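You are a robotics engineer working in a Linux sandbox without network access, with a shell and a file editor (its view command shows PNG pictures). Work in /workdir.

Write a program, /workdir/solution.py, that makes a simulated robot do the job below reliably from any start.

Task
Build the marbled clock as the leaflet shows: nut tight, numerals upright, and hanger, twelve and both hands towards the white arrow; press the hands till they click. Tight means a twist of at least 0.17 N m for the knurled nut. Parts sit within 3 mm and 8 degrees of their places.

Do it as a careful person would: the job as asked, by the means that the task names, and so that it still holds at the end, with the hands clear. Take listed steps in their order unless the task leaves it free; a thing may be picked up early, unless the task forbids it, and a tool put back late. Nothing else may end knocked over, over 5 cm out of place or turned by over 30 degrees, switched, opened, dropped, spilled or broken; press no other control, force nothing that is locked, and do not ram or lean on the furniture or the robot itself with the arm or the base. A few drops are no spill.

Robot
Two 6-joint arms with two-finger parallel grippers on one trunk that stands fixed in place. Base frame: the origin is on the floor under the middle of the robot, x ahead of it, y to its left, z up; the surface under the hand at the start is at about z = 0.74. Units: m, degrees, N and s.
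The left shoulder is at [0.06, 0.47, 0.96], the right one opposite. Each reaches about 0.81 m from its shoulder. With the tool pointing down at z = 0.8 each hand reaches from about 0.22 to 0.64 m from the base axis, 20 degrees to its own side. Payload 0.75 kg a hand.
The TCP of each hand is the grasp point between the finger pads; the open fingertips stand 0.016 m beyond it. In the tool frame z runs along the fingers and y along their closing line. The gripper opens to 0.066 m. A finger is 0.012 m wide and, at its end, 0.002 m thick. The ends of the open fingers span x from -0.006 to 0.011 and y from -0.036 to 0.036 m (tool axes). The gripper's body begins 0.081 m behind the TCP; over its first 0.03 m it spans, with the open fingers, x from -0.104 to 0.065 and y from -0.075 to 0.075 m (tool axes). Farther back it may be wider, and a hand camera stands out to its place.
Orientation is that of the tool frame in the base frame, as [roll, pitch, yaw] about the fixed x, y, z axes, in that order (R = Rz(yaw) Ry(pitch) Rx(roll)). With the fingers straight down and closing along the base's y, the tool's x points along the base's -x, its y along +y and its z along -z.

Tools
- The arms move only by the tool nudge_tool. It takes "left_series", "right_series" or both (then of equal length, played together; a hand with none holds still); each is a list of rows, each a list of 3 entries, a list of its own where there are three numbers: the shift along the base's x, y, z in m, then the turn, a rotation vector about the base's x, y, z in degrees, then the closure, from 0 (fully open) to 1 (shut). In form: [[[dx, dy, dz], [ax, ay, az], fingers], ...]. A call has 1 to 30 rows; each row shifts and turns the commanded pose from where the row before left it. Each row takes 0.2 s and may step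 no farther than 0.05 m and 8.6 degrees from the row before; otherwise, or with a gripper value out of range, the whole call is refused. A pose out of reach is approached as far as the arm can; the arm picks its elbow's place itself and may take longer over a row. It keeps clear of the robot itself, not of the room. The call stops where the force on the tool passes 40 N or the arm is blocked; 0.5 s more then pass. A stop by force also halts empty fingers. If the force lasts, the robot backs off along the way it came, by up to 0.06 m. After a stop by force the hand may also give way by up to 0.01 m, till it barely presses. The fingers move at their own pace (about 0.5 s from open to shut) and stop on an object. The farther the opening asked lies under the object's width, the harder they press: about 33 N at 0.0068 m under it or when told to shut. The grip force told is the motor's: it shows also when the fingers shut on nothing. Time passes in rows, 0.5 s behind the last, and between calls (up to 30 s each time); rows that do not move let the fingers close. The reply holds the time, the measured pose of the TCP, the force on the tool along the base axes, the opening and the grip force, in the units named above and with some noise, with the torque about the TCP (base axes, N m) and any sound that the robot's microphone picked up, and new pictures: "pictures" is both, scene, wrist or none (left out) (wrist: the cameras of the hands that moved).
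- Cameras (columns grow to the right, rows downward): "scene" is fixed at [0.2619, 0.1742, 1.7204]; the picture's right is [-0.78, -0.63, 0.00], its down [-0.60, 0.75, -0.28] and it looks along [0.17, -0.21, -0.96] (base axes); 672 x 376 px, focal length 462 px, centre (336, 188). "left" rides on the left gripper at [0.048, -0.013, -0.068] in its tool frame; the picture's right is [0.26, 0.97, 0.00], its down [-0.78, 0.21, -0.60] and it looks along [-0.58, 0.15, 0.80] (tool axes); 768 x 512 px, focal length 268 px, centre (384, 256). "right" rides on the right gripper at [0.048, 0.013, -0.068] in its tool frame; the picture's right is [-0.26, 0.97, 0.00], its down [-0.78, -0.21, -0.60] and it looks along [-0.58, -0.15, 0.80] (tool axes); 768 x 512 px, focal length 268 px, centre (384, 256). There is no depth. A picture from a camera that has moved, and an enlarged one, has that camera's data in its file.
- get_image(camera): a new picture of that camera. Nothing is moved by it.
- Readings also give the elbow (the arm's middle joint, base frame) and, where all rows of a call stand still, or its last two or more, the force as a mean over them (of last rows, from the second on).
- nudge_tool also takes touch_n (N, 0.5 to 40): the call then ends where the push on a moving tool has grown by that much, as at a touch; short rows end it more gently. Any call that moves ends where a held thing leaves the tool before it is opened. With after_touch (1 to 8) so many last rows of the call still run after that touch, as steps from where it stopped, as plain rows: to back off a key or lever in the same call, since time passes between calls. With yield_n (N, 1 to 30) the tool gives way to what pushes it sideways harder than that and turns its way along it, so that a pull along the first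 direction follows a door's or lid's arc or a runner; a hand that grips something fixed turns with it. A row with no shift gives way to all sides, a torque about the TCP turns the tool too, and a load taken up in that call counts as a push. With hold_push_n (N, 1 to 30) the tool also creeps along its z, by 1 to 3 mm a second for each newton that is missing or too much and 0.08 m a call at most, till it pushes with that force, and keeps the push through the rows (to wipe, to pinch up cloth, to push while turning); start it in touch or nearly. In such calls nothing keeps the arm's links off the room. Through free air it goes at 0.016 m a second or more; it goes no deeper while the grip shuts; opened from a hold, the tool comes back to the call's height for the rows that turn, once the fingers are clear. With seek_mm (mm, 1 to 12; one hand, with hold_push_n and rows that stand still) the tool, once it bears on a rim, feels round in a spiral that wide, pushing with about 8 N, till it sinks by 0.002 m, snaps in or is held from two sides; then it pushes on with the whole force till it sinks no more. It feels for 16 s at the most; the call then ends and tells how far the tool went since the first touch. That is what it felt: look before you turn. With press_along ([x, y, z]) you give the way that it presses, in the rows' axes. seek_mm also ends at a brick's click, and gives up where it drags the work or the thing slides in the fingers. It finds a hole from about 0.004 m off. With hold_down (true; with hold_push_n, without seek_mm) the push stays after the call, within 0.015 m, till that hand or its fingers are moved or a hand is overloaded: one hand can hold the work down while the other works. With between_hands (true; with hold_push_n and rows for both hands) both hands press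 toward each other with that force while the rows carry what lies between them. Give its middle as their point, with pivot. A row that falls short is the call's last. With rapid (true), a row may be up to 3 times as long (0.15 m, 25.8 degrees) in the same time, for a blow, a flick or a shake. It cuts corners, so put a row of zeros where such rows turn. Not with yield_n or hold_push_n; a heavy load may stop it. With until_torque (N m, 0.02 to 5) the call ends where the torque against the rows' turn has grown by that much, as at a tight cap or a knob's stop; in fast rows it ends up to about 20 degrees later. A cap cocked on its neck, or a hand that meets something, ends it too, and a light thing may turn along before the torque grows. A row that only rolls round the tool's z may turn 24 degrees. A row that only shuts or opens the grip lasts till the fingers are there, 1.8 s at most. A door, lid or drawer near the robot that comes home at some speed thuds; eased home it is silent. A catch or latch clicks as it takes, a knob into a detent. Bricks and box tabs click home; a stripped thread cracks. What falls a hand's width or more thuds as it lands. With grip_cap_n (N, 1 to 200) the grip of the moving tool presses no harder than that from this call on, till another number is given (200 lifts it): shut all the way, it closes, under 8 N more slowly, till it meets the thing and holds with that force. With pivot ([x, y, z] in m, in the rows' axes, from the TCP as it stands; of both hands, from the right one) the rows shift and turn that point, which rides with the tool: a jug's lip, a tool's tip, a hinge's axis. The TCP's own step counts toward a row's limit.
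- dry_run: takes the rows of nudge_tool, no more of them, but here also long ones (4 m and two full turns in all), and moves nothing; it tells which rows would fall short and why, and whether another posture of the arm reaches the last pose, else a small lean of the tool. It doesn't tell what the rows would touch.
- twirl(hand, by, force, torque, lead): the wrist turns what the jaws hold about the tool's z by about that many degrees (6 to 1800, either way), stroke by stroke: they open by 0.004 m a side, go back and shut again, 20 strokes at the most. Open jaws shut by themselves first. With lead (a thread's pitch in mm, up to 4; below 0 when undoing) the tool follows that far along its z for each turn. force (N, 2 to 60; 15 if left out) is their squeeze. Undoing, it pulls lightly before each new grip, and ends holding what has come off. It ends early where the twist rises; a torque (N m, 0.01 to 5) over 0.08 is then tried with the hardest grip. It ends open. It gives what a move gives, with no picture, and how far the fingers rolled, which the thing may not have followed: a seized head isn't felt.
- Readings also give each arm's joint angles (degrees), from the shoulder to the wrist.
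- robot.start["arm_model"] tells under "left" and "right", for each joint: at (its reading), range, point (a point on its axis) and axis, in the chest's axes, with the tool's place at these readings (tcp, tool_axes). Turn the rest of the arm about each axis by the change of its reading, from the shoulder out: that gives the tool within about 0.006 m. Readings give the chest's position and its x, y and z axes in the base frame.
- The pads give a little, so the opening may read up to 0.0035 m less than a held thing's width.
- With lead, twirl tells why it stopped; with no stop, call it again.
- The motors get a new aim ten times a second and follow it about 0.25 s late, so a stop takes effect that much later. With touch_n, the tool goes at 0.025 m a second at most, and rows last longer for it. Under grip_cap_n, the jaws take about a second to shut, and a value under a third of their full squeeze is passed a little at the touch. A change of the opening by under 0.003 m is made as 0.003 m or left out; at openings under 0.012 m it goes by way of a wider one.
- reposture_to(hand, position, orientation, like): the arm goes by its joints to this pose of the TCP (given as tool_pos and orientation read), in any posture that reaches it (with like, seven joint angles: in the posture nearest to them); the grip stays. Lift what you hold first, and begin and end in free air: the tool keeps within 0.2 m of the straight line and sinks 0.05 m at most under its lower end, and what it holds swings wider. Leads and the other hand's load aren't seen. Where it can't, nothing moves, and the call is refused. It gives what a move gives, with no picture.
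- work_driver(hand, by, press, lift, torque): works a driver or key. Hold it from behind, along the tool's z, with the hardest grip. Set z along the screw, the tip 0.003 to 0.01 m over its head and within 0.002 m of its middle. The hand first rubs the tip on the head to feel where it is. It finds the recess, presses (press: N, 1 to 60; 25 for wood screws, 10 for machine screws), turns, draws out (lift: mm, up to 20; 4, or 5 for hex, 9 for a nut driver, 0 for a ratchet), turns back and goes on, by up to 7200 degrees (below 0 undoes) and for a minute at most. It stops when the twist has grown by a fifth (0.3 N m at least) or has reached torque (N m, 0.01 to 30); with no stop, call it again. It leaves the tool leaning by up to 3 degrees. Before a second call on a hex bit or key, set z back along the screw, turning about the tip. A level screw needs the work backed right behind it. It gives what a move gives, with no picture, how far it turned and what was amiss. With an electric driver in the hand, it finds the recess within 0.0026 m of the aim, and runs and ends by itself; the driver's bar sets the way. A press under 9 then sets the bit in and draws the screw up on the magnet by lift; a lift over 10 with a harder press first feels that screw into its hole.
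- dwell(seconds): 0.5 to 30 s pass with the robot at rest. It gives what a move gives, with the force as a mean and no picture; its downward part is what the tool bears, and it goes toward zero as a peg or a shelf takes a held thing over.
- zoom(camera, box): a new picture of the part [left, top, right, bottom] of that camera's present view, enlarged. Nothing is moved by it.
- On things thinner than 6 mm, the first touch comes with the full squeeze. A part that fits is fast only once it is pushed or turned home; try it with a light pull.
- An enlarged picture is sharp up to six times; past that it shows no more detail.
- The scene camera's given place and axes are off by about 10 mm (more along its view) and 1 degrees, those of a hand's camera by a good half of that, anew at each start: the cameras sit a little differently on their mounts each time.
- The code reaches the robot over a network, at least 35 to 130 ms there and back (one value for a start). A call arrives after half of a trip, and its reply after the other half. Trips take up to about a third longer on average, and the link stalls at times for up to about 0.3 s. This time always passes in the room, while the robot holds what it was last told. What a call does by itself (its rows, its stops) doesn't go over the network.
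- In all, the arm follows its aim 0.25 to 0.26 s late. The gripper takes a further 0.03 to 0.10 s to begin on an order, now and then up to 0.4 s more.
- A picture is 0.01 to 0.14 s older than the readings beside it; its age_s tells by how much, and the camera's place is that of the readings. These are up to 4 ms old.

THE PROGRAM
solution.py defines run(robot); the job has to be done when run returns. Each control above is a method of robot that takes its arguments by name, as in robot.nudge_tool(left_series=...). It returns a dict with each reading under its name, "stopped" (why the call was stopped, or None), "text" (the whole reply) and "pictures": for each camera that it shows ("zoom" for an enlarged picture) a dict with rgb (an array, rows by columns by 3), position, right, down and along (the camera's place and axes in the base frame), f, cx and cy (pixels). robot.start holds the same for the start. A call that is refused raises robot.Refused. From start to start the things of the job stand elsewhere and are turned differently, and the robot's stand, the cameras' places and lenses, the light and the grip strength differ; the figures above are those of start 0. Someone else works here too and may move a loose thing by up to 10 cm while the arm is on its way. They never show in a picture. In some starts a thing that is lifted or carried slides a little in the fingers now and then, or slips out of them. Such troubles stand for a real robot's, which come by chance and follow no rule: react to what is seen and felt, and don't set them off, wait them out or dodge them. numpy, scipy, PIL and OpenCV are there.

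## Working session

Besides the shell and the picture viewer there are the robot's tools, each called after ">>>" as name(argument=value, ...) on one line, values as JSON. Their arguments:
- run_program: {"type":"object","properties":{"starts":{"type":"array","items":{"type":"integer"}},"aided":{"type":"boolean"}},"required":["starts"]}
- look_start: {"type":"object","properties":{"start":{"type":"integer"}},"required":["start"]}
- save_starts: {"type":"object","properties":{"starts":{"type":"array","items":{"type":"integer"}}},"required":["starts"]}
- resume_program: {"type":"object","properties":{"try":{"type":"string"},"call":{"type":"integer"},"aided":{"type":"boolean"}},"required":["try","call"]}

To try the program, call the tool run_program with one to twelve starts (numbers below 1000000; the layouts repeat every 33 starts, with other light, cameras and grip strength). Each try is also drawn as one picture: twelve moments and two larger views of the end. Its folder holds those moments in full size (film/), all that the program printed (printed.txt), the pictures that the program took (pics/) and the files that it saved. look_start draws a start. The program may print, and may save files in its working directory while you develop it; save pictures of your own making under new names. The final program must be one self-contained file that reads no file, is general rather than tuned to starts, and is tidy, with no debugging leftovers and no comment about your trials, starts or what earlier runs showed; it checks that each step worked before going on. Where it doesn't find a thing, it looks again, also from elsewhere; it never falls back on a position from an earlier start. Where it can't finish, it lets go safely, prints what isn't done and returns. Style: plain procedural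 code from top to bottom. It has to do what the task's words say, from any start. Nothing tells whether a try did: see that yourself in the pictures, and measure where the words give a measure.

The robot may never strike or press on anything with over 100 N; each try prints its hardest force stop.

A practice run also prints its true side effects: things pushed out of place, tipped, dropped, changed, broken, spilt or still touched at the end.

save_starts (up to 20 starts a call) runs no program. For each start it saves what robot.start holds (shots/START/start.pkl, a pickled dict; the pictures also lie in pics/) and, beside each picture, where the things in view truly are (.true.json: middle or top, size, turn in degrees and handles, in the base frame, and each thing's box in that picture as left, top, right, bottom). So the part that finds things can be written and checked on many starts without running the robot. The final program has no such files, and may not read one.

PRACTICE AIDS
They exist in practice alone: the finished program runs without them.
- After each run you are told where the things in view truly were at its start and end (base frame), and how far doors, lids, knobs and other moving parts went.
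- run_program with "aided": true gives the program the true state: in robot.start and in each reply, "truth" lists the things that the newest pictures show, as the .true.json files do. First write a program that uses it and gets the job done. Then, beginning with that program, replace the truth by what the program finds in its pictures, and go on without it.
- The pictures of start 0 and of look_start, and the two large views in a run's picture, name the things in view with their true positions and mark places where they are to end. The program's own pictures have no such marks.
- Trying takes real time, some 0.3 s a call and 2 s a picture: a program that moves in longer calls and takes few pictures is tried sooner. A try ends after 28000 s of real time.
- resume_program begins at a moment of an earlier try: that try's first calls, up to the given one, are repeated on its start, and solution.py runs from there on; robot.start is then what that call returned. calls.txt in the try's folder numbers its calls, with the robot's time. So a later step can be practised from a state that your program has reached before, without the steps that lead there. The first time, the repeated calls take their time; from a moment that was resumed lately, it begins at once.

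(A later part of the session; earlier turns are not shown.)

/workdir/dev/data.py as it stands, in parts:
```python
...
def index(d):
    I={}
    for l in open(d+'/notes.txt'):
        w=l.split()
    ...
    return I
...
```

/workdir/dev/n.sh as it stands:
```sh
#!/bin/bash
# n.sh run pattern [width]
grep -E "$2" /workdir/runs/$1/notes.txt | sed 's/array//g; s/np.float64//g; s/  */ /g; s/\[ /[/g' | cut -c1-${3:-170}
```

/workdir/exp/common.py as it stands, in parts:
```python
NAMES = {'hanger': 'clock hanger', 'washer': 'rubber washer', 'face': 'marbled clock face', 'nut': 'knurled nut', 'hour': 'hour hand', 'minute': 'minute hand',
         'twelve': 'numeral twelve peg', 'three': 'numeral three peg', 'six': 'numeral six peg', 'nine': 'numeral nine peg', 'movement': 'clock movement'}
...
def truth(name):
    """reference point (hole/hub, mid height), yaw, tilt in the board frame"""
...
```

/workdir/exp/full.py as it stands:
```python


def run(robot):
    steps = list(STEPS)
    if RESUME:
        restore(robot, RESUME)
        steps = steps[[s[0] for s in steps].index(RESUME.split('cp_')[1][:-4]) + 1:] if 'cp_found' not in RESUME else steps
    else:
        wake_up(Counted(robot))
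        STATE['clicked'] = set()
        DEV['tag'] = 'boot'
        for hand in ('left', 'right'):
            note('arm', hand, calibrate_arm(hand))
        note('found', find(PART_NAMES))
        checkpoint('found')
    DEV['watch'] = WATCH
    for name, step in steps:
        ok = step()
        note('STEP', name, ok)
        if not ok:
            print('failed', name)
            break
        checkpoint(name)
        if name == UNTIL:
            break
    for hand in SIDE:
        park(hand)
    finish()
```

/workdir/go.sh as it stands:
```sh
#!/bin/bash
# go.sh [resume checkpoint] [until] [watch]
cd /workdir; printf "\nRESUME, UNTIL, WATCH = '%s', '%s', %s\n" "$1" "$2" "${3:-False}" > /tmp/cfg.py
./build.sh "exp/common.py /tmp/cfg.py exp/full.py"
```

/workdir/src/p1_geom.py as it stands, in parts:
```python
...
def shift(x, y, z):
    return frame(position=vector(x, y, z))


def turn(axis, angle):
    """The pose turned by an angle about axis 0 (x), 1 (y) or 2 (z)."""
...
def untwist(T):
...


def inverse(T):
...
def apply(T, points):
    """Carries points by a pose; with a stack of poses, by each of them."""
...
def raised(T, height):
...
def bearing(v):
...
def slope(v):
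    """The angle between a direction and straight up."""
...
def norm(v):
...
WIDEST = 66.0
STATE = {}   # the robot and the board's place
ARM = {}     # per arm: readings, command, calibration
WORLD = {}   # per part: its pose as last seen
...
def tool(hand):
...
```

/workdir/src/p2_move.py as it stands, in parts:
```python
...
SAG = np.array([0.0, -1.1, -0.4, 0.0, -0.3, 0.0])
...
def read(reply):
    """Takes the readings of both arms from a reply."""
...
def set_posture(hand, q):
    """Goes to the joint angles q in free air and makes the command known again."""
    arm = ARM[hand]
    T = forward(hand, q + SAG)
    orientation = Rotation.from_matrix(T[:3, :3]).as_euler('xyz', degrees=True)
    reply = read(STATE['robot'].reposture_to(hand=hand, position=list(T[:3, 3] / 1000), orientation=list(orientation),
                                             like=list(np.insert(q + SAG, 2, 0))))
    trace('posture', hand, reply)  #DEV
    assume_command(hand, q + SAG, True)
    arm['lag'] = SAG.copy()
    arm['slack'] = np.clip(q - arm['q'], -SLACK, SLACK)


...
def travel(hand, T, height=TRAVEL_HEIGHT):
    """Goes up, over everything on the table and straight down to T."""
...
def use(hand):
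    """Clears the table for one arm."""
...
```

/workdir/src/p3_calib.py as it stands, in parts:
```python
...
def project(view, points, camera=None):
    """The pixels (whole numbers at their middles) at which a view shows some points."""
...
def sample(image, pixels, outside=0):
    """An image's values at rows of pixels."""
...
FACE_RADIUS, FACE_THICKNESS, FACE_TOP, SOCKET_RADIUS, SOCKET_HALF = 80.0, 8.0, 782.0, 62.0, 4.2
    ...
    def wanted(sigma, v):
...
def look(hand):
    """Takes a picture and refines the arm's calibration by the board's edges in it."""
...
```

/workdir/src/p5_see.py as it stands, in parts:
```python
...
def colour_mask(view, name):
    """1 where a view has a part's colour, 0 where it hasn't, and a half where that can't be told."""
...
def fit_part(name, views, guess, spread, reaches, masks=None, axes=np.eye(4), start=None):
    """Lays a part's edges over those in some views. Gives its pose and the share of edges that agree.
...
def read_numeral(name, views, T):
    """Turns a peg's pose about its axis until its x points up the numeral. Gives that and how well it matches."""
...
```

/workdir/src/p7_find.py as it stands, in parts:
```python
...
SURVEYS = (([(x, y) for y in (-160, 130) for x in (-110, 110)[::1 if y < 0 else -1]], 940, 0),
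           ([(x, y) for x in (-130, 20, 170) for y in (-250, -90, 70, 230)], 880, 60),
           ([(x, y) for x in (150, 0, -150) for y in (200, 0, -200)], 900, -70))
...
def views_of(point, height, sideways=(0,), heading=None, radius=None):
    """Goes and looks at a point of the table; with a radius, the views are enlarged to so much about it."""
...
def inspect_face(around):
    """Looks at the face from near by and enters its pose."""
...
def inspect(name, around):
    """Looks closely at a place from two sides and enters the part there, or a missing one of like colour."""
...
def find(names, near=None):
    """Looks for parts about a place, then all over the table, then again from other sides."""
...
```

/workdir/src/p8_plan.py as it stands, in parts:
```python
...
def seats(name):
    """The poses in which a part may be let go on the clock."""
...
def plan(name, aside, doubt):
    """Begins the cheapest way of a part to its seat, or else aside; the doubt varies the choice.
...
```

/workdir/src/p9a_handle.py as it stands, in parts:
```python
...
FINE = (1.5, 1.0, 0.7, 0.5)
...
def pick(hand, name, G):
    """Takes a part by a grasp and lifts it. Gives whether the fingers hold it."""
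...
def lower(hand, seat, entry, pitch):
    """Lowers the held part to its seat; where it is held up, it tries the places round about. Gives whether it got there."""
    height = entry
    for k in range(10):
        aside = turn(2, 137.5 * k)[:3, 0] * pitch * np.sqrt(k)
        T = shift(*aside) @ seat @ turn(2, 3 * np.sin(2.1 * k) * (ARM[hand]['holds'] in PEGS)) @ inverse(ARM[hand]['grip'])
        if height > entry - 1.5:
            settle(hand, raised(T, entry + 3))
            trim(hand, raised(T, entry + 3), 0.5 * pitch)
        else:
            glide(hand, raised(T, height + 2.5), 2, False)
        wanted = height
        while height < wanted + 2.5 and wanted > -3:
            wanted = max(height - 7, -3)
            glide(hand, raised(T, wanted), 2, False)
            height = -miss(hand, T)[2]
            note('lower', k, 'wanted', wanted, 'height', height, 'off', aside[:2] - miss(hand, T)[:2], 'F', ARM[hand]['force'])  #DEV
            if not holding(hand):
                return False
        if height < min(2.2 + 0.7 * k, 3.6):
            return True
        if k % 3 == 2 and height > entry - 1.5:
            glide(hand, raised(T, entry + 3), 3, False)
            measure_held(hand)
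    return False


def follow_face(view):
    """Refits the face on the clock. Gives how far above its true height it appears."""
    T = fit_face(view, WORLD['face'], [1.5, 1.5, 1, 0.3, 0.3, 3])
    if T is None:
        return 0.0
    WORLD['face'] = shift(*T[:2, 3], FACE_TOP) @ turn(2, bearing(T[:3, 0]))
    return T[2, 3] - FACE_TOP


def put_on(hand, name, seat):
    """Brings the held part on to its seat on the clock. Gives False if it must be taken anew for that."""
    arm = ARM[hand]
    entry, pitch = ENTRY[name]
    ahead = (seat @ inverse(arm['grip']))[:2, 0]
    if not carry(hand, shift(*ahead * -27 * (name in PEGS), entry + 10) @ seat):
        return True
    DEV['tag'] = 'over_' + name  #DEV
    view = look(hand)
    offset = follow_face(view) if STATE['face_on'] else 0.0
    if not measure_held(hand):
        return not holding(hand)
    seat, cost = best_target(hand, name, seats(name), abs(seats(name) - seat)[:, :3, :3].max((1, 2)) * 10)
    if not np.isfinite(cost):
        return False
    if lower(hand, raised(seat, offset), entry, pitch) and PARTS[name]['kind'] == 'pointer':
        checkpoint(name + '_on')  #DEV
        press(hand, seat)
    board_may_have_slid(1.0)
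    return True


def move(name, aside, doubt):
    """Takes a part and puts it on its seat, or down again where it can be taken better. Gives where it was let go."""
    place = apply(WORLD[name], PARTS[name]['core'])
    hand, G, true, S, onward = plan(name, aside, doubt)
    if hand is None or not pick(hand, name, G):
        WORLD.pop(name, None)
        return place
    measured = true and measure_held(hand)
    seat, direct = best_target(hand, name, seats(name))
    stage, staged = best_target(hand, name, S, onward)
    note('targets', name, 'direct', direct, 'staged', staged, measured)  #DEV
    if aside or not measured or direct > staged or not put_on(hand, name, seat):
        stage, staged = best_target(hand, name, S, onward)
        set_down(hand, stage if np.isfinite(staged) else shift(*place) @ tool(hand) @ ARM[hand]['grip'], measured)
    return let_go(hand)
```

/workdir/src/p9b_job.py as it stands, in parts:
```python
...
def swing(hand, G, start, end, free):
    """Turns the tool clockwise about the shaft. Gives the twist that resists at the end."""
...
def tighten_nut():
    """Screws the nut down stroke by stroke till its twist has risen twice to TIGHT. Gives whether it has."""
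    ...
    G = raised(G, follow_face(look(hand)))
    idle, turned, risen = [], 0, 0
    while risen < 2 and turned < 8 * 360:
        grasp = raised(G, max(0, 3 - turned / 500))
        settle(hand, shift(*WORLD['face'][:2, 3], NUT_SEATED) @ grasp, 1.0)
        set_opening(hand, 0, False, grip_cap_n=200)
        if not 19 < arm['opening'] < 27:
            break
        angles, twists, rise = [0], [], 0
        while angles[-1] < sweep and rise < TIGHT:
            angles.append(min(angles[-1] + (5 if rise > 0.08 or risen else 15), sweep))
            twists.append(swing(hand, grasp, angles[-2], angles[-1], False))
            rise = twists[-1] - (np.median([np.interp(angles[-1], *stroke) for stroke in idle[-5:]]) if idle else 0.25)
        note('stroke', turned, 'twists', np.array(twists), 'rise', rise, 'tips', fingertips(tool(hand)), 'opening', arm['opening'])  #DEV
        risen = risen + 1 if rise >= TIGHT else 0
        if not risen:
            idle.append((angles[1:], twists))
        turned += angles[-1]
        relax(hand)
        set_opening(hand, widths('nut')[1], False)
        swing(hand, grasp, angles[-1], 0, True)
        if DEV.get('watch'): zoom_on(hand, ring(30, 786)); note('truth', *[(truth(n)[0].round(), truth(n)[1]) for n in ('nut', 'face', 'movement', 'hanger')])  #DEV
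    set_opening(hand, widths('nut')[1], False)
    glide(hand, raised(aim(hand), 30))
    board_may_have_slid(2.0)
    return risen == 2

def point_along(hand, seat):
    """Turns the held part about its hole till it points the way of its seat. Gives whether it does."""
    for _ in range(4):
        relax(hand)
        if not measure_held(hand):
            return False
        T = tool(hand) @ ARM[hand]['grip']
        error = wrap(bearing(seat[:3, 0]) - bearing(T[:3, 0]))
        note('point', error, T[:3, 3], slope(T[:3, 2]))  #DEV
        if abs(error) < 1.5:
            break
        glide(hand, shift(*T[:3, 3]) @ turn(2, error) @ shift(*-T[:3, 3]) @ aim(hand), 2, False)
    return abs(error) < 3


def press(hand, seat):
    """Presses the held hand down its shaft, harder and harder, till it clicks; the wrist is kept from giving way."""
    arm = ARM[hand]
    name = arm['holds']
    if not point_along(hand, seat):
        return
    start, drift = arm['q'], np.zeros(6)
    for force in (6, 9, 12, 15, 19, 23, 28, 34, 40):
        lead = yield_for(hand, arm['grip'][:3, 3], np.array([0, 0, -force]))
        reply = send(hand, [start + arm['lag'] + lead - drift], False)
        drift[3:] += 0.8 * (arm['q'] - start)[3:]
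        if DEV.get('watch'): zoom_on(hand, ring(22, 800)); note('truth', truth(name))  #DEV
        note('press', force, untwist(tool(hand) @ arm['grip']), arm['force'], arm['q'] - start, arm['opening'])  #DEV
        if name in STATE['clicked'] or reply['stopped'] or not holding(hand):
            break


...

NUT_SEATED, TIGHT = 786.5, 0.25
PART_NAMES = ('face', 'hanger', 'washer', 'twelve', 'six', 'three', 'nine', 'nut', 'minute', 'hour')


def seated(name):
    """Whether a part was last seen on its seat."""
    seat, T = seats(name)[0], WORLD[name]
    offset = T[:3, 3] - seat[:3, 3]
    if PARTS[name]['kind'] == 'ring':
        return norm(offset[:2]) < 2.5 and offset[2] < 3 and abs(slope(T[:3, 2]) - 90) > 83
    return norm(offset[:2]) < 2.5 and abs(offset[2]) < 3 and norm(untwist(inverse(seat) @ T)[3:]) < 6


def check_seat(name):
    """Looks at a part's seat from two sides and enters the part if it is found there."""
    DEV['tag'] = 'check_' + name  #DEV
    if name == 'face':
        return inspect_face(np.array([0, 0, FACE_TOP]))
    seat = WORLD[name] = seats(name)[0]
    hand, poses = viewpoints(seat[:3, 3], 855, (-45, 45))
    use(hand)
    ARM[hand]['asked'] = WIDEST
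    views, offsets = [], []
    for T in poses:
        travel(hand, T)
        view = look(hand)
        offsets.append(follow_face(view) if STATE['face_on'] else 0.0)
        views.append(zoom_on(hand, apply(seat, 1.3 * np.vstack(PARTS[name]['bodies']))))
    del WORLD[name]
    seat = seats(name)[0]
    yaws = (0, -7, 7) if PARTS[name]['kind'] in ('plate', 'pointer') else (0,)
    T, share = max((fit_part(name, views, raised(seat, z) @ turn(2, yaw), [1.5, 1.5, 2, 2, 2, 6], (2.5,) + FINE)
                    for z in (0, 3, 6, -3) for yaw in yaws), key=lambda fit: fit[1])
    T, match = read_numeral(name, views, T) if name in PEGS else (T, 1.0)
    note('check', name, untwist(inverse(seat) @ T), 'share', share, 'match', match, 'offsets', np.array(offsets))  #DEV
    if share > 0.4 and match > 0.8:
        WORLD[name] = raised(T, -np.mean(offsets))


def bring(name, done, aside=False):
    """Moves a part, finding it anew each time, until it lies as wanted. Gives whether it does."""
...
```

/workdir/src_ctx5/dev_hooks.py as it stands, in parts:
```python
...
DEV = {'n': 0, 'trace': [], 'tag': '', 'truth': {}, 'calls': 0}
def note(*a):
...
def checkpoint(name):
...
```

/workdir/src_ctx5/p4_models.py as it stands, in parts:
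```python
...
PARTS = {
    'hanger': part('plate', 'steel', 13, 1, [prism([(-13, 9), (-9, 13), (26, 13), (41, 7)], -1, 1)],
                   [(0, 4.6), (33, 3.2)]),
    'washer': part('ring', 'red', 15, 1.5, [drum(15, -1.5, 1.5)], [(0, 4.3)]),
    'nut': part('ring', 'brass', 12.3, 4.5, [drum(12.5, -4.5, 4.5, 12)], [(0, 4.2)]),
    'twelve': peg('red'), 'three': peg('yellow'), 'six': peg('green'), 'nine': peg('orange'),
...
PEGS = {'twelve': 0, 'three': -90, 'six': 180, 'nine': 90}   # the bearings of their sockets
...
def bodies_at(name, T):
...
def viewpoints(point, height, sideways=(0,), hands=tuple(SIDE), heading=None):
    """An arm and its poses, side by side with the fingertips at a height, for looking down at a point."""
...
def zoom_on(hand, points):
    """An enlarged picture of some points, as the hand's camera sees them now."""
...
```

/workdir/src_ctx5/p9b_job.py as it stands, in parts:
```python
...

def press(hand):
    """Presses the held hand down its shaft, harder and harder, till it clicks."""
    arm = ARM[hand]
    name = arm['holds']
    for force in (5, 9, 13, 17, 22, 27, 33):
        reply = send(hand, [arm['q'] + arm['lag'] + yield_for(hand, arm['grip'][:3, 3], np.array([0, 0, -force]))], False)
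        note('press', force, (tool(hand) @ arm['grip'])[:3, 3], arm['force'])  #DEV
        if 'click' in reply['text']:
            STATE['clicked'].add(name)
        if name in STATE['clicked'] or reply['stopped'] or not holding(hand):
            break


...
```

```bash
cd /workdir && python3 - <<'EOF'
s=open('src/p2_move.py').read()
s=s.replace('''    reply = read(STATE['robot'].reposture_to(hand=hand, position=list(T[:3, 3] / 1000), orientation=list(orientation),
                                             like=list(np.insert(q + SAG, 2, 0))))
''','''    try:
        reply = read(STATE['robot'].reposture_to(hand=hand, position=list(T[:3, 3] / 1000),
                                                 orientation=list(orientation), like=list(np.insert(q + SAG, 2, 0))))
    except STATE['robot'].Refused:
        note('REFUSED', hand, q)  #DEV
        return
''')
open('src/p2_move.py','w').write(s)

s=open('src/p9a_handle.py').read()
s=s.replace('''    place = apply(WORLD[name], PARTS[name]['core'])
    hand, G, true, S, onward = plan(name, aside, doubt)
    if hand is None or not pick(hand, name, G):
        WORLD.pop(name, None)
        return place
''','''    origin = WORLD[name]
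    hand, G, true, S, onward = plan(name, aside, doubt)
    if hand is None or not pick(hand, name, G):
        WORLD.pop(name, None)
        return apply(origin, PARTS[name]['core'])
''')
s=s.replace("stage if np.isfinite(staged) else shift(*place) @ tool(hand) @ ARM[hand]['grip'], measured)","stage if np.isfinite(staged) else origin, measured)")
s=s.replace('''        if height < min(2.2 + 0.7 * k, 3.6):
''','''        if height < min(2.2 + 0.7 * k, 3.6) or name == 'washer' and k > 1 and height < 25:
''').replace('''    height = entry
    for k in range(10):''','''    name, height = ARM[hand]['holds'], entry
    for k in range(13):''').replace("(ARM[hand]['holds'] in PEGS)","(name in PEGS)")
s=s.replace('''    if lower(hand, raised(seat, offset), entry, pitch) and PARTS[name]['kind'] == 'pointer':
        checkpoint(name + '_on')  #DEV
        press(hand, seat)
''','''    down = lower(hand, raised(seat, offset), entry, pitch)
    if down and name in ('hanger', 'hour', 'minute') and point_along(hand, seat) and name != 'hanger':
        press(hand)
''')
j=open('src/p9b_job.py').read()
a=j.index('def point_along');b=j.index('def press(')
s=s.replace('def follow_face(view):',j[a:b]+'def follow_face(view):')
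j=j[:a]+j[b:]
j=j.replace('def press(hand, seat):','def press(hand):').replace('''    if not point_along(hand, seat):
        return
''','')
open('src/p9a_handle.py','w').write(s)

j=j.replace('''        risen = risen + 1 if rise >= TIGHT else 0
        if not risen:
            idle.append((angles[1:], twists))
''','''        risen = risen + 1 if rises[-1] >= TIGHT or np.median(rises) > 0.8 * TIGHT else 0
        if np.median(rises) < 0.1:
            idle.append((angles[1:], twists))
''').replace('''        angles, twists, rise = [0], [], 0
        while angles[-1] < sweep and rise < TIGHT:
            angles.append(min(angles[-1] + (5 if rise > 0.08 or risen else 15), sweep))
            twists.append(swing(hand, grasp, angles[-2], angles[-1], False))
            rise = twists[-1] - (np.median([np.interp(angles[-1], *stroke) for stroke in idle[-5:]]) if idle else 0.25)
''','''        angles, twists, rises = [0], [], [0]
        while angles[-1] < sweep and rises[-1] < TIGHT:
            angles.append(min(angles[-1] + (5 if rises[-1] > 0.08 or risen else 15), sweep))
            twists.append(swing(hand, grasp, angles[-2], angles[-1], False))
            friction = [np.interp(angles[-1], *stroke) for stroke in idle[-5:]] or [0.2]
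            rises.append(twists[-1] - np.median(friction))
''').replace("'rise', rise,","'rise', rises[-1],")
a=j.index('NUT_SEATED, TIGHT')
j=j[:a]+'''NUT_SEATED, TIGHT = 786.5, 0.25
PART_NAMES = ('face', 'hanger', 'washer', 'twelve', 'six', 'three', 'nine', 'nut', 'minute', 'hour')


def seated(name):
    """Whether a part was last seen on its seat; a hand must have clicked."""
    seat, T, kind = seats(name)[0], WORLD[name], PARTS[name]['kind']
    aside, above = norm(T[:2, 3] - seat[:2, 3]), T[2, 3] - seat[2, 3]
    error = untwist(inverse(seat) @ T)[3:]
    if kind == 'ring':
        return aside < 2.5 and above < 3 and abs(slope(T[:3, 2]) - 90) > 83
    if kind == 'peg':
        return aside < 4 and abs(above) < 2.5 and norm(error) < 7
    if kind == 'pointer':
        return name in STATE['clicked'] and aside < 2.5 and norm(error) < 7
    return aside < 2.5 and abs(above) < 3 and norm(error[:2]) < 5 and abs(error[2]) < 3


def check_seat(name):
    """Looks at a part's seat from two sides and enters the part if it is found there."""
    DEV['tag'] = 'check_' + name  #DEV
    if name == 'face':
        return inspect_face(np.array([0, 0, FACE_TOP]))
    seat = WORLD[name] = seats(name)[0]
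    hand, poses = viewpoints(seat[:3, 3], 855, (-45, 45))
    use(hand)
    ARM[hand]['asked'] = WIDEST
    views, offsets = [], []
    for T in poses:
        travel(hand, T)
        view = look(hand)
        offsets.append(follow_face(view) if STATE['face_on'] else 0.0)
        views.append(zoom_on(hand, apply(seat, 1.3 * np.vstack(PARTS[name]['bodies']))))
    del WORLD[name]
    seat = seats(name)[0]
    yaws = (0, -7, 7) if PARTS[name]['kind'] in ('plate', 'pointer') else (0,)
    T, share = max((fit_part(name, views, raised(seat, z) @ turn(2, yaw), [1.5, 1.5, 2, 2, 2, 6], (2.5,) + FINE)
                    for z in (0, 3, 6, -3, -6) for yaw in yaws), key=lambda fit: fit[1])
    T, match = read_numeral(name, views, T) if name in PEGS else (T, 1.0)
    note('check', name, untwist(inverse(seat) @ T), 'share', share, 'match', match, 'offsets', np.array(offsets))  #DEV
    if share > (0.3 if name == 'hanger' else 0.5) and match > 0.8:
        WORLD[name] = raised(T, -np.mean(offsets))


def bring(name, done=seated, aside=False):
    """Moves a part, finding it anew each time, until it lies as wanted. Gives whether it does."""
    place = None
    for attempt in range(11):
        if name not in WORLD and not find([name], place):
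            return False
        if done(name) or attempt == 10 or name in STATE['clicked']:
            return done(name)
        place = move(name, aside, attempt / 3)
        if norm((place - seats(name)[0][:3, 3])[:2]) < 8:
            check_seat(name)
        if name not in WORLD:
            inspect(name, place)


def out_of_the_way(name):
    """Whether a loose part can still be taken once the face is on."""
    return norm(WORLD[name][:2, 3]) > 112 and norm(np.vstack(bodies_at(name, WORLD[name]))[:, :2]).min() > 88


def fit_face_on():
    """Clears the loose parts from where the face will be and puts it on."""
    loose = PART_NAMES[3:]
    forget_moved(loose)
    if not all(bring(name, out_of_the_way, aside=True) for name in loose) or not bring('face'):
        return False
    WORLD['face'] = shift(*WORLD['face'][:2, 3], FACE_TOP) @ turn(2, bearing(WORLD['face'][:3, 0]))
    STATE['face_on'] = True
    return True


def screw_nut_down():
    """Tightens the nut and looks whether it has come down on the face."""
    for _ in range(3):
        tight = tighten_nut()
        check_seat('nut')
        if tight and 'nut' in WORLD and WORLD['nut'][2, 3] < NUT_SEATED + 2:
            return True
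        if not bring('nut'):
            break
    return False


STEPS = (('hanger', lambda: bring('hanger')), ('washer', lambda: bring('washer')), ('face', fit_face_on),
         ('nut', lambda: bring('nut')), ('tight', screw_nut_down),
         *((name, lambda name=name: bring(name)) for name in (*PEGS, 'hour', 'minute')))
'''
open('src/p9b_job.py','w').write(j)

s=open('src/p7_find.py').read()
s+='''

def forget_moved(names):
    """Looks over the table and forgets those parts whose colour no longer shows where they were."""
    DEV['tag'] = 'moved'  #DEV
    views = [view for place in SURVEYS[0][0] for view in views_of(place, *SURVEYS[0][1:2], heading=0)]
    for name in set(names) & set(WORLD):
        skin = apply(WORLD[name], PARTS[name]['skin'])
        cover = [sample(np.float32(colour_mask(view, name) > 0.7), project(view, skin)[None]).mean() for view in views]
        note('cover', name, np.array(cover))  #DEV
        if max(cover) < 0.5:
            del WORLD[name]
'''
s=s.replace("views_of(place, *SURVEYS[0][1:2], heading=0)","views_of(place, SURVEYS[0][1], heading=0)")
open('src/p7_find.py','w').write(s)

s=open('exp/full.py').read()
s=s.replace("        STATE['clicked'] = set()\n","")
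s=s.replace("        note('STEP', name, ok)\n","        note('STEP', name, ok, *[(n, *truth(n)) for n in ('movement', 'hanger', 'face', name) if NAMES.get(n) in DEV['truth']])\n")
open('exp/full.py','w').write(s)
EOF
./go.sh
```

```text
(no output)
```

>>> run_program(starts=[0,8,10,21,24,27,4,14], aided=true)

```text
start 0: the program ran to its end; ended at 2398 s after 2030 calls; force stops 0; side effects: none; picture: runs/031_start0/film.png
truly, at the start (base frame, m): clock hanger middle [0.555, -0.185, 0.761], turned -90.0 degrees; rubber washer middle [0.555, -0.25, 0.761], turned 90.0 degrees; marbled clock face middle [0.45, 0.155, 0.786], turned -65.0 degrees; numeral twelve peg middle [0.531, -0.129, 0.76], turned 15.0 degrees; numeral three peg middle [0.606, -0.08, 0.76], turned -137.0 degrees; numeral six peg middle [0.366, -0.193, 0.76], turned 20.0 degrees; numeral nine peg middle [0.356, -0.129, 0.76], turned 64.0 degrees; knurled nut middle [0.454, -0.15, 0.756], turned -58.0 degrees; hour hand middle [0.307, -0.202, 0.756], turned -98.0 degrees; minute hand middle [0.543, -0.045, 0.757], turned 10.0 degrees; clock movement middle [0.45, -0.05, 0.78], turned -90.0 degrees; green lesson board middle [0.45, -0.05, 0.761], turned -90.0 degrees; thin pin middle [0.336, 0.335, 0.774], turned 90.0 degrees; thick pin middle [0.374, 0.335, 0.774], turned 90.0 degrees; thick pin middle [0.415, 0.336, 0.774], turned 90.0 degrees; folded paint shirt middle [0.43, -0.485, 0.771], turned -89.0 degrees
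truly, at the end (base frame, m): marbled clock face middle [0.45, -0.051, 0.778], turned 139.0 degrees; numeral twelve peg middle [0.512, -0.047, 0.79], turned -88.0 degrees; numeral three peg middle [0.606, -0.08, 0.76], turned -137.0 degrees; numeral six peg middle [0.366, -0.193, 0.76], turned 20.0 degrees; numeral nine peg middle [0.356, -0.129, 0.76], turned 64.0 degrees; knurled nut middle [0.45, -0.05, 0.786], turned -118.0 degrees; hour hand middle [0.307, -0.202, 0.756], turned -98.0 degrees; minute hand middle [0.345, -0.26, 0.757], turned -135.0 degrees; folded paint shirt middle [0.43, -0.485, 0.771], turned -89.0 degrees; thin pin middle [0.416, 0.375, 0.774], turned 90.0 degrees; thin pin middle [0.455, 0.376, 0.774], turned 90.0 degrees; folded paint shirt middle [0.44, -0.481, 0.75], turned -91.0 degrees; guide peg middle [0.374, 0.375, 0.765], turned 90.0 degrees; thin pin middle [0.336, 0.335, 0.774], turned 90.0 degrees; thick pin middle [0.374, 0.335, 0.774], turned 90.0 degrees; thick pin middle [0.415, 0.336, 0.774], turned 90.0 degrees
failed twelve

start 8: the program ran to its end; ended at 627 s after 434 calls; force stops 0; side effects: none; picture: runs/031_start8/film.png
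truly, at the start (base frame, m): clock hanger middle [0.505, 0.015, 0.761], turned -90.0 degrees; rubber washer middle [0.505, -0.05, 0.761], turned 90.0 degrees; marbled clock face middle [0.4, 0.355, 0.786], turned -65.0 degrees; numeral twelve peg middle [0.268, 0.144, 0.76], turned 139.0 degrees; numeral three peg middle [0.32, 0.124, 0.76], turned 9.0 degrees; numeral six peg middle [0.492, 0.145, 0.76], turned 146.0 degrees; numeral nine peg middle [0.396, 0.227, 0.76], turned -108.0 degrees; knurled nut middle [0.308, -0.06, 0.756], turned 17.0 degrees; hour hand middle [0.29, 0.295, 0.756], turned -23.0 degrees; minute hand middle [0.56, -0.001, 0.757], turned 179.0 degrees; thin pin middle [0.286, 0.535, 0.774], turned 90.0 degrees; thick pin middle [0.324, 0.535, 0.774], turned 90.0 degrees; thick pin middle [0.365, 0.536, 0.774], turned 90.0 degrees; thin pin middle [0.366, 0.575, 0.774], turned 90.0 degrees; thick pin middle [0.285, 0.574, 0.774], turned 90.0 degrees; thin pin middle [0.405, 0.576, 0.774], turned 90.0 degrees
truly, at the end (base frame, m): clock hanger middle [0.414, 0.15, 0.77], turned -90.0 degrees; rubber washer middle [0.279, -0.107, 0.753], turned -161.0 degrees; marbled clock face middle [0.4, 0.355, 0.786], turned -65.0 degrees; numeral twelve peg middle [0.268, 0.144, 0.76], turned 139.0 degrees; numeral three peg middle [0.32, 0.124, 0.76], turned 9.0 degrees; numeral six peg middle [0.492, 0.145, 0.76], turned 146.0 degrees; numeral nine peg middle [0.396, 0.227, 0.76], turned -108.0 degrees; knurled nut middle [0.308, -0.06, 0.756], turned 17.0 degrees; hour hand middle [0.29, 0.295, 0.756], turned -23.0 degrees; minute hand middle [0.56, -0.001, 0.757], turned 179.0 degrees; pin block middle [0.345, 0.555, 0.753], turned -90.0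 degrees; folded paint shirt middle [0.38, -0.285, 0.771], turned -89.0 degrees; folded paint shirt middle [0.39, -0.281, 0.75], turned -91.0 degrees; comb bar middle [0.475, 0.83, 0.826], turned -90.0 degrees; cork strip middle [0.358, 0.83, 0.754], turned -90.0 degrees; comb handle middle [0.282, 0.83, 0.772], turned -90.0 degrees
failed washer

start 10: the program ran to its end; ended at 698 s after 413 calls; force stops 0; side effects: none; picture: runs/031_start10/film.png
truly, at the start (base frame, m): clock hanger middle [0.505, -0.135, 0.761], turned -90.0 degrees; rubber washer middle [0.505, -0.2, 0.761], turned 90.0 degrees; marbled clock face middle [0.4, 0.205, 0.786], turned -65.0 degrees; numeral twelve peg middle [0.327, -0.274, 0.76], turned 44.0 degrees; numeral three peg middle [0.457, 0.006, 0.76], turned -19.0 degrees; numeral six peg middle [0.557, -0.283, 0.76], turned -56.0 degrees; numeral nine peg middle [0.287, -0.085, 0.76], turned 29.0 degrees; knurled nut middle [0.494, -0.054, 0.756], turned -100.0 degrees; hour hand middle [0.545, -0.038, 0.756], turned 179.0 degrees; minute hand middle [0.366, -0.091, 0.757], turned -106.0 degrees; clock movement middle [0.4, 0.0, 0.78], turned -90.0 degrees; folded paint shirt middle [0.38, -0.435, 0.771], turned -89.0 degrees; green lesson board middle [0.4, 0.0, 0.761], turned -90.0 degrees; folded paint shirt middle [0.39, -0.431, 0.75], turned -91.0 degrees; thin pin middle [0.286, 0.385, 0.774], turned 90.0 degrees; thick pin middle [0.324, 0.385, 0.774], turned 90.0 degrees
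truly, at the end (base frame, m): clock hanger middle [0.413, 0.005, 0.774], turned -82.0 degrees; rubber washer middle [0.399, 0.003, 0.777], turned 139.0 degrees; marbled clock face middle [0.4, 0.205, 0.786], turned -65.0 degrees; numeral twelve peg middle [0.327, -0.274, 0.76], turned 44.0 degrees; numeral three peg middle [0.289, 0.104, 0.76], turned -134.0 degrees; numeral six peg middle [0.557, -0.283, 0.76], turned -56.0 degrees; numeral nine peg middle [0.287, -0.085, 0.76], turned 29.0 degrees; knurled nut middle [0.494, -0.054, 0.756], turned -100.0 degrees; hour hand middle [0.545, -0.038, 0.756], turned 179.0 degrees; minute hand middle [0.366, -0.091, 0.757], turned -106.0 degrees; folded paint shirt middle [0.38, -0.435, 0.771], turned -89.0 degrees; thick pin middle [0.324, 0.385, 0.774], turned 90.0 degrees; pin block middle [0.345, 0.405, 0.753], turned -90.0 degrees; comb bar middle [0.475, 0.68, 0.826], turned -90.0 degrees; clamp knob middle [0.485, 0.405, 0.749], turned 90.0 degrees; cork strip middle [0.358, 0.68, 0.754], turned -90.0 degrees
failed face

start 21: the program ran to its end; ended at 627 s after 434 calls; force stops 0; side effects: none; picture: runs/031_start21/film.png
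truly, at the start (base frame, m): clock hanger middle [0.555, 0.015, 0.761], turned -90.0 degrees; rubber washer middle [0.555, -0.05, 0.761], turned 90.0 degrees; marbled clock face middle [0.45, 0.355, 0.786], turned -65.0 degrees; numeral twelve peg middle [0.36, -0.068, 0.76], turned 108.0 degrees; numeral three peg middle [0.36, 0.21, 0.76], turned -67.0 degrees; numeral six peg middle [0.319, 0.002, 0.76], turned 143.0 degrees; numeral nine peg middle [0.519, 0.266, 0.76], turned -95.0 degrees; knurled nut middle [0.556, 0.064, 0.756], turned -126.0 degrees; hour hand middle [0.417, -0.076, 0.756], turned -170.0 degrees; minute hand middle [0.333, 0.277, 0.757], turned 8.0 degrees; clock movement middle [0.45, 0.15, 0.78], turned -90.0 degrees; green lesson board middle [0.45, 0.15, 0.761], turned -90.0 degrees; thin pin middle [0.336, 0.535, 0.774], turned 90.0 degrees; folded paint shirt middle [0.43, -0.285, 0.771], turned -89.0 degrees; thick pin middle [0.374, 0.536, 0.774], turned 90.0 degrees; thick pin middle [0.415, 0.536, 0.774], turned 90.0 degrees
truly, at the end (base frame, m): clock hanger middle [0.464, 0.149, 0.77], turned -90.0 degrees; rubber washer middle [0.33, -0.104, 0.753], turned 40.0 degrees; marbled clock face middle [0.45, 0.355, 0.786], turned -65.0 degrees; numeral twelve peg middle [0.36, -0.068, 0.76], turned 108.0 degrees; numeral three peg middle [0.36, 0.21, 0.76], turned -67.0 degrees; numeral six peg middle [0.319, 0.002, 0.76], turned 143.0 degrees; numeral nine peg middle [0.519, 0.266, 0.76], turned -95.0 degrees; knurled nut middle [0.556, 0.064, 0.756], turned -126.0 degrees; hour hand middle [0.417, -0.076, 0.756], turned -170.0 degrees; minute hand middle [0.333, 0.277, 0.757], turned 8.0 degrees; thin pin middle [0.455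, 0.576, 0.774], turned 90.0 degrees; pin block middle [0.395, 0.555, 0.753], turned -90.0 degrees; clamp knob middle [0.535, 0.555, 0.749], turned 90.0 degrees; folded paint shirt middle [0.43, -0.285, 0.771], turned -89.0 degrees; folded paint shirt middle [0.44, -0.28, 0.75], turned -91.0 degrees; comb bar middle [0.525, 0.83, 0.826], turned -90.0 degrees
failed washer

start 24: the program ran to its end; ended at 585 s after 370 calls; force stops 0; side effects: none; picture: runs/031_start24/film.png
truly, at the start (base frame, m): clock hanger middle [0.605, -0.135, 0.761], turned -90.0 degrees; rubber washer middle [0.605, -0.2, 0.761], turned 90.0 degrees; marbled clock face middle [0.5, 0.205, 0.786], turned -65.0 degrees; numeral twelve peg middle [0.439, -0.245, 0.76], turned -21.0 degrees; numeral three peg middle [0.395, -0.269, 0.76], turned 160.0 degrees; numeral six peg middle [0.656, -0.08, 0.76], turned 163.0 degrees; numeral nine peg middle [0.376, -0.078, 0.76], turned -36.0 degrees; knurled nut middle [0.547, -0.246, 0.756], turned -53.0 degrees; hour hand middle [0.406, 0.12, 0.756], turned -163.0 degrees; minute hand middle [0.38, 0.048, 0.757], turned -119.0 degrees; clock movement middle [0.5, 0.0, 0.78], turned -90.0 degrees; green lesson board middle [0.5, 0.0, 0.761], turned -90.0 degrees; thin pin middle [0.386, 0.385, 0.774], turned 90.0 degrees; thick pin middle [0.424, 0.386, 0.774], turned 90.0 degrees; thick pin middle [0.465, 0.386, 0.774], turned 90.0 degrees; thick pin middle [0.385, 0.424, 0.774], turned 90.0 degrees
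truly, at the end (base frame, m): clock hanger middle [0.514, 0.0, 0.77], turned -90.0 degrees; rubber washer middle [0.5, -0.001, 0.772], turned 83.0 degrees; marbled clock face middle [0.456, 0.207, 0.783], turned -118.0 degrees; numeral twelve peg middle [0.439, -0.245, 0.76], turned -21.0 degrees; numeral three peg middle [0.395, -0.269, 0.76], turned 160.0 degrees; numeral six peg middle [0.656, -0.08, 0.76], turned 163.0 degrees; numeral nine peg middle [0.376, -0.078, 0.76], turned -36.0 degrees; knurled nut middle [0.547, -0.246, 0.756], turned -53.0 degrees; hour hand middle [0.407, 0.12, 0.756], turned -163.0 degrees; minute hand middle [0.38, 0.048, 0.757], turned -119.0 degrees; thick pin middle [0.385, 0.424, 0.774], turned 90.0 degrees; thin pin middle [0.466, 0.425, 0.774], turned 90.0 degrees; thin pin middle [0.386, 0.385, 0.774], turned 90.0 degrees; guide peg middle [0.424, 0.425, 0.765], turned 90.0 degrees; thick pin middle [0.424, 0.386, 0.774], turned 90.0 degrees; thin pin middle [0.505, 0.426, 0.774], turned 90.0 degrees
failed face

start 27: the program ran to its end; ended at 1809 s after 1369 calls; force stops 0; side effects: none; picture: runs/031_start27/film.png
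truly, at the start (base frame, m): clock hanger middle [0.605, -0.035, 0.761], turned -90.0 degrees; rubber washer middle [0.605, -0.1, 0.761], turned 90.0 degrees; marbled clock face middle [0.5, 0.305, 0.786], turned -65.0 degrees; numeral twelve peg middle [0.444, 0.112, 0.76], turned -150.0 degrees; numeral three peg middle [0.431, 0.159, 0.76], turned -24.0 degrees; numeral six peg middle [0.553, -0.124, 0.76], turned -129.0 degrees; numeral nine peg middle [0.403, -0.14, 0.76], turned 44.0 degrees; knurled nut middle [0.448, -0.121, 0.756], turned 36.0 degrees; hour hand middle [0.369, 0.102, 0.756], turned 149.0 degrees; minute hand middle [0.471, 0.021, 0.757], turned 119.0 degrees; clock movement middle [0.5, 0.1, 0.78], turned -90.0 degrees; green lesson board middle [0.5, 0.1, 0.761], turned -90.0 degrees; thin pin middle [0.386, 0.485, 0.774], turned 90.0 degrees; thick pin middle [0.424, 0.485, 0.774], turned 90.0 degrees; folded paint shirt middle [0.48, -0.335, 0.771], turned -89.0 degrees; thick pin middle [0.465, 0.486, 0.774], turned 90.0 degrees
truly, at the end (base frame, m): marbled clock face middle [0.499, 0.1, 0.778], turned -88.0 degrees; numeral twelve peg middle [0.561, 0.102, 0.783], turned -88.0 degrees; numeral six peg middle [0.437, 0.098, 0.783], turned -89.0 degrees; numeral nine peg middle [0.497, 0.161, 0.783], turned -88.0 degrees; knurled nut middle [0.499, 0.1, 0.786], turned 38.0 degrees; hour hand middle [0.511, 0.1, 0.797], turned -88.0 degrees; pin block middle [0.445, 0.505, 0.753], turned -90.0 degrees; folded paint shirt middle [0.48, -0.335, 0.771], turned -89.0 degrees; folded paint shirt middle [0.49, -0.331, 0.75], turned -91.0 degrees
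failed minute

start 4: the program ran to its end; ended at 1435 s after 1026 calls; force stops 1, the hardest at 40 N; side effects: none; picture: runs/031_start4/film.png
truly, at the start (base frame, m): clock hanger middle [0.505, -0.035, 0.761], turned -90.0 degrees; rubber washer middle [0.505, -0.1, 0.761], turned 90.0 degrees; marbled clock face middle [0.4, 0.305, 0.786], turned -65.0 degrees; numeral twelve peg middle [0.471, 0.192, 0.76], turned 140.0 degrees; numeral three peg middle [0.573, -0.192, 0.748], turned 73.0 degrees; numeral six peg middle [0.305, 0.103, 0.76], turned -120.0 degrees; numeral nine peg middle [0.554, 0.067, 0.76], turned -74.0 degrees; knurled nut middle [0.31, -0.164, 0.756], turned -160.0 degrees; hour hand middle [0.575, -0.041, 0.744], turned -157.0 degrees; minute hand middle [0.27, 0.201, 0.757], turned 20.0 degrees; clock movement middle [0.4, 0.1, 0.78], turned -90.0 degrees; green lesson board middle [0.4, 0.1, 0.761], turned -90.0 degrees; folded paint shirt middle [0.38, -0.335, 0.771], turned -89.0 degrees; folded paint shirt middle [0.39, -0.331, 0.75], turned -91.0 degrees; leaflet middle [0.717, 0.066, 0.873], turned -88.0 degrees; thin pin middle [0.286, 0.485, 0.774], turned 90.0 degrees
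truly, at the end (base frame, m): marbled clock face middle [0.4, 0.101, 0.778], turned -93.0 degrees; numeral twelve peg middle [0.462, 0.098, 0.783], turned -93.0 degrees; numeral three peg middle [0.397, 0.039, 0.783], turned -93.0 degrees; numeral six peg middle [0.338, 0.104, 0.783], turned -93.0 degrees; numeral nine peg middle [0.403, 0.163, 0.783], turned -92.0 degrees; knurled nut middle [0.401, 0.1, 0.786], turned -48.0 degrees; hour hand middle [0.417, 0.138, 0.786], turned 61.0 degrees; minute hand middle [0.27, 0.201, 0.757], turned 20.0 degrees; thin pin middle [0.405, 0.526, 0.774], turned 90.0 degrees; thick pin middle [0.365, 0.486, 0.774], turned 90.0 degrees; thick pin middle [0.324, 0.485, 0.774], turned 90.0 degrees; thin pin middle [0.286, 0.485, 0.774], turned 90.0 degrees; pin block middle [0.345, 0.505, 0.753], turned -90.0 degrees; clamp knob middle [0.485, 0.505, 0.749], turned 90.0 degrees; folded paint shirt middle [0.38, -0.335, 0.771], turned -89.0 degrees; folded paint shirt middle [0.39, -0.331, 0.75], turned -91.0 degrees
failed hour

start 14: the program ran to its end; ended at 1323 s after 966 calls; force stops 0; side effects: none; picture: runs/031_start14/film.png
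truly, at the start (base frame, m): clock hanger middle [0.555, -0.085, 0.761], turned -90.0 degrees; rubber washer middle [0.555, -0.15, 0.761], turned 90.0 degrees; marbled clock face middle [0.45, 0.255, 0.786], turned -65.0 degrees; numeral twelve peg middle [0.444, -0.006, 0.76], turned -127.0 degrees; numeral three peg middle [0.422, -0.103, 0.76], turned -174.0 degrees; numeral six peg middle [0.302, -0.006, 0.76], turned -37.0 degrees; numeral nine peg middle [0.504, -0.19, 0.76], turned 176.0 degrees; knurled nut middle [0.626, -0.1, 0.744], turned -109.0 degrees; hour hand middle [0.394, -0.178, 0.756], turned -130.0 degrees; minute hand middle [0.317, 0.08, 0.757], turned 90.0 degrees; clock movement middle [0.45, 0.05, 0.78], turned -90.0 degrees; green lesson board middle [0.45, 0.05, 0.761], turned -90.0 degrees; folded paint shirt middle [0.43, -0.385, 0.771], turned -89.0 degrees; folded paint shirt middle [0.44, -0.381, 0.75], turned -91.0 degrees; thin pin middle [0.336, 0.435, 0.774], turned 90.0 degrees
truly, at the end (base frame, m): marbled clock face middle [0.45, 0.051, 0.778], turned -90.0 degrees; numeral twelve peg middle [0.512, 0.051, 0.783], turned -90.0 degrees; numeral three peg middle [0.45, -0.011, 0.783], turned -90.0 degrees; numeral six peg middle [0.388, 0.051, 0.783], turned -88.0 degrees; numeral nine peg middle [0.449, 0.113, 0.783], turned -88.0 degrees; knurled nut middle [0.45, 0.05, 0.786], turned -49.0 degrees; hour hand middle [0.462, 0.051, 0.797], turned -90.0 degrees; minute hand middle [0.471, 0.05, 0.808], turned -90.0 degrees; thin pin middle [0.336, 0.435, 0.774], turned 90.0 degrees; thick pin middle [0.374, 0.435, 0.774], turned 90.0 degrees; pin block middle [0.395, 0.455, 0.753], turned -90.0 degrees; folded paint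 shirt middle [0.43, -0.385, 0.771], turned -89.0 degrees; folded paint shirt middle [0.44, -0.381, 0.75], turned -91.0 degrees; clamp knob middle [0.535, 0.455, 0.749], turned 90.0 degrees; comb handle middle [0.332, 0.73, 0.772], turned -90.0 degrees; cork strip middle [0.408, 0.73, 0.754], turned -90.0 degrees
```

```bash
cd /workdir && P='lower|STEP|REPLY|BEHIND|REFUSED|press|check |held |again |picked|targets|plan|search|point|cover'; dev/n.sh 031_start8 "$P" 170 | grep -v ' pic ' | sed -n '/STEP hanger/,$p' | head -24;  dev/n.sh 031_start21 "$P" 170 | grep -v ' pic ' | sed -n '/STEP hanger/,$p' | head -14
```

```text
 220.5 STEP hanger True ('movement', ([0., 0., 780.]), 0.0, 0) ('hanger', ([0., 0., 770.]), 0.0, 0) ('face', ([0., 205., 786.]), 25.0, 0) ('hanger', ([0., 0., 770.]), 0.0
 220.5 plan washer right total 66.84 rest 66.03 lean 20.69 G [-6.77 -3.91 12.63] [0.5 -0.87 0. ]
 232.9 again washer [-0.2 -0.22 0.03 0.72 -1.64 -0.29] 1.0 1.0
 243.5 picked washer miss [0.59 -0.21 0.12] opening 26.0 q [45.79 51.84 66.34 -12.06 43.29 -150.35]
 246.6 held washer [2.26 1.69 -0.1 -1.23 -1.05 5.38] outline 1.0 share 0.73 match 1.0 opening 25.8
 246.6 targets washer direct inf staged 66.08 True
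 263.9 held washer [-0.02 -0. 0.14 -1.25 -0.51 5.31] outline 1.0 share 0.79 match 1.0 opening 25.8
 278.1 search washer [-118.78 -253.27 753.5 ] tilt 0.0 outline 0.99 share 0.78 gap 0.27 0.88 1.28
 278.1 plan washer right total 66.06 rest 66.03 lean 15.0 G [6.23 -0. 13.34] [0. 1. 0.]
 287.4 again washer [0.07 -0.27 0.03 -0.22 -0.2 0.09] 1.0 1.0
 296.2 picked washer miss [-0.48 0.35 -1.41] opening 27.6 q [52.08 38.81 92.05 12.82 60.64 50.43]
 299.2 held washer [0.31 -0.44 -2.03 1.54 -6.47 -1.11] outline 1.0 share 0.83 match 1.0 opening 27.6
 299.2 targets washer direct inf staged 66.05 True
 300.7 held washer [-0. -0.05 -0.01 1.54 -0.52 4.46] outline 1.0 share 0.86 match 1.0 opening 27.6
 305.5 REPLY right stopped in row 4 (right hand): the held thing left the tool; the commanded pose is now the measured one ['stopped in row 4 (right hand): the held thing
 316.6 search washer [-129.12 -255.75 753.52] tilt 0.06 outline 0.99 share 0.93 gap 1.15 0.93 1.42
 316.6 plan washer right total 66.06 rest 66.03 lean 14.99 G [2.13 5.85 13.34] [-0.94 0.34 0. ]
 327.6 again washer [-0.52 0.19 -0.01 0.11 -0.19 -0.21] 1.0 1.0
 333.2 picked washer miss [0.02 -0.16 -1.48] opening 28.1 q [60.56 41.87 85.92 -4.57 69.31 -4.44]
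 336.3 held washer [0.61 0.41 -1.99 6.72 -0.74 -0.76] outline 1.0 share 0.81 match 1.0 opening 27.6
 336.3 targets washer direct inf staged 66.05 True
 337.6 held washer [0.05 -0.02 0.02 0.94 1.26 3. ] outline 1.0 share 0.86 match 1.0 opening 27.6
 341.5 REPLY right stopped in row 4 (right hand): the held thing left the tool; the commanded pose is now the measured one ['stopped in row 4 (right hand): the held thing
 354.8 search washer [-121.09 -264.6 753.51] tilt 0.04 outline 0.99 share 0.92 gap 0.9 0.9 1.41
 223.6 STEP hanger True ('movement', ([0., 0., 780.]), 0.0, 0) ('hanger', ([0., -1., 770.]), 0.0, 0) ('face', ([0., 205., 786.]), 25.0, 0) ('hanger', ([0., -1., 770.]), 0
 223.6 plan washer right total 67.21 rest 66.25 lean 34.97 G [-8.62 -3.14 11.47] [0.34 -0.94 0. ]
 235.3 again washer [1.01 -0.25 0.31 0.07 -0.02 0.48] 1.0 1.0
 243.5 picked washer miss [-0.87 0.31 -1.23] opening 25.3 q [44.26 52.86 68.55 -26.52 27.38 -137.32]
 246.4 held washer [-0.52 0.05 -1.88 0.39 -2.67 3.27] outline 0.98 share 0.71 match 1.0 opening 24.8
 246.4 targets washer direct inf staged 66.17 True
 252.6 held washer [-0.05 0.06 -0.33 -0.04 -2.21 2.01] outline 1.0 share 0.7 match 1.0 opening 24.8
 266.2 search washer [-119.27 -255.64 753.51] tilt 0.02 outline 1.0 share 0.73 gap 1.68 0.7 1.23
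 266.2 plan washer right total 66.06 rest 66.03 lean 15.01 G [6.23 -0. 13.34] [0. 1. 0.]
 279.2 again washer [0.12 -0.29 0.32 -0.13 0.04 0.08] 1.0 1.0
 285.1 picked washer miss [-0.19 0.07 -2.23] opening 25.7 q [47.81 42.77 83.82 13.19 63.12 38.96]
 288.0 held washer [-3.81 -0.17 -2.34 0.72 -6.89 4.62] outline 0.92 share 0.59 match 1.0 opening 25.0
 288.0 targets washer direct inf staged 66.02 True
 289.3 held washer [-0.01 -0.07 -0.17 0.74 -1.47 -0.59] outline 0.97 share 0.6 match 1.0 opening 25.0
```

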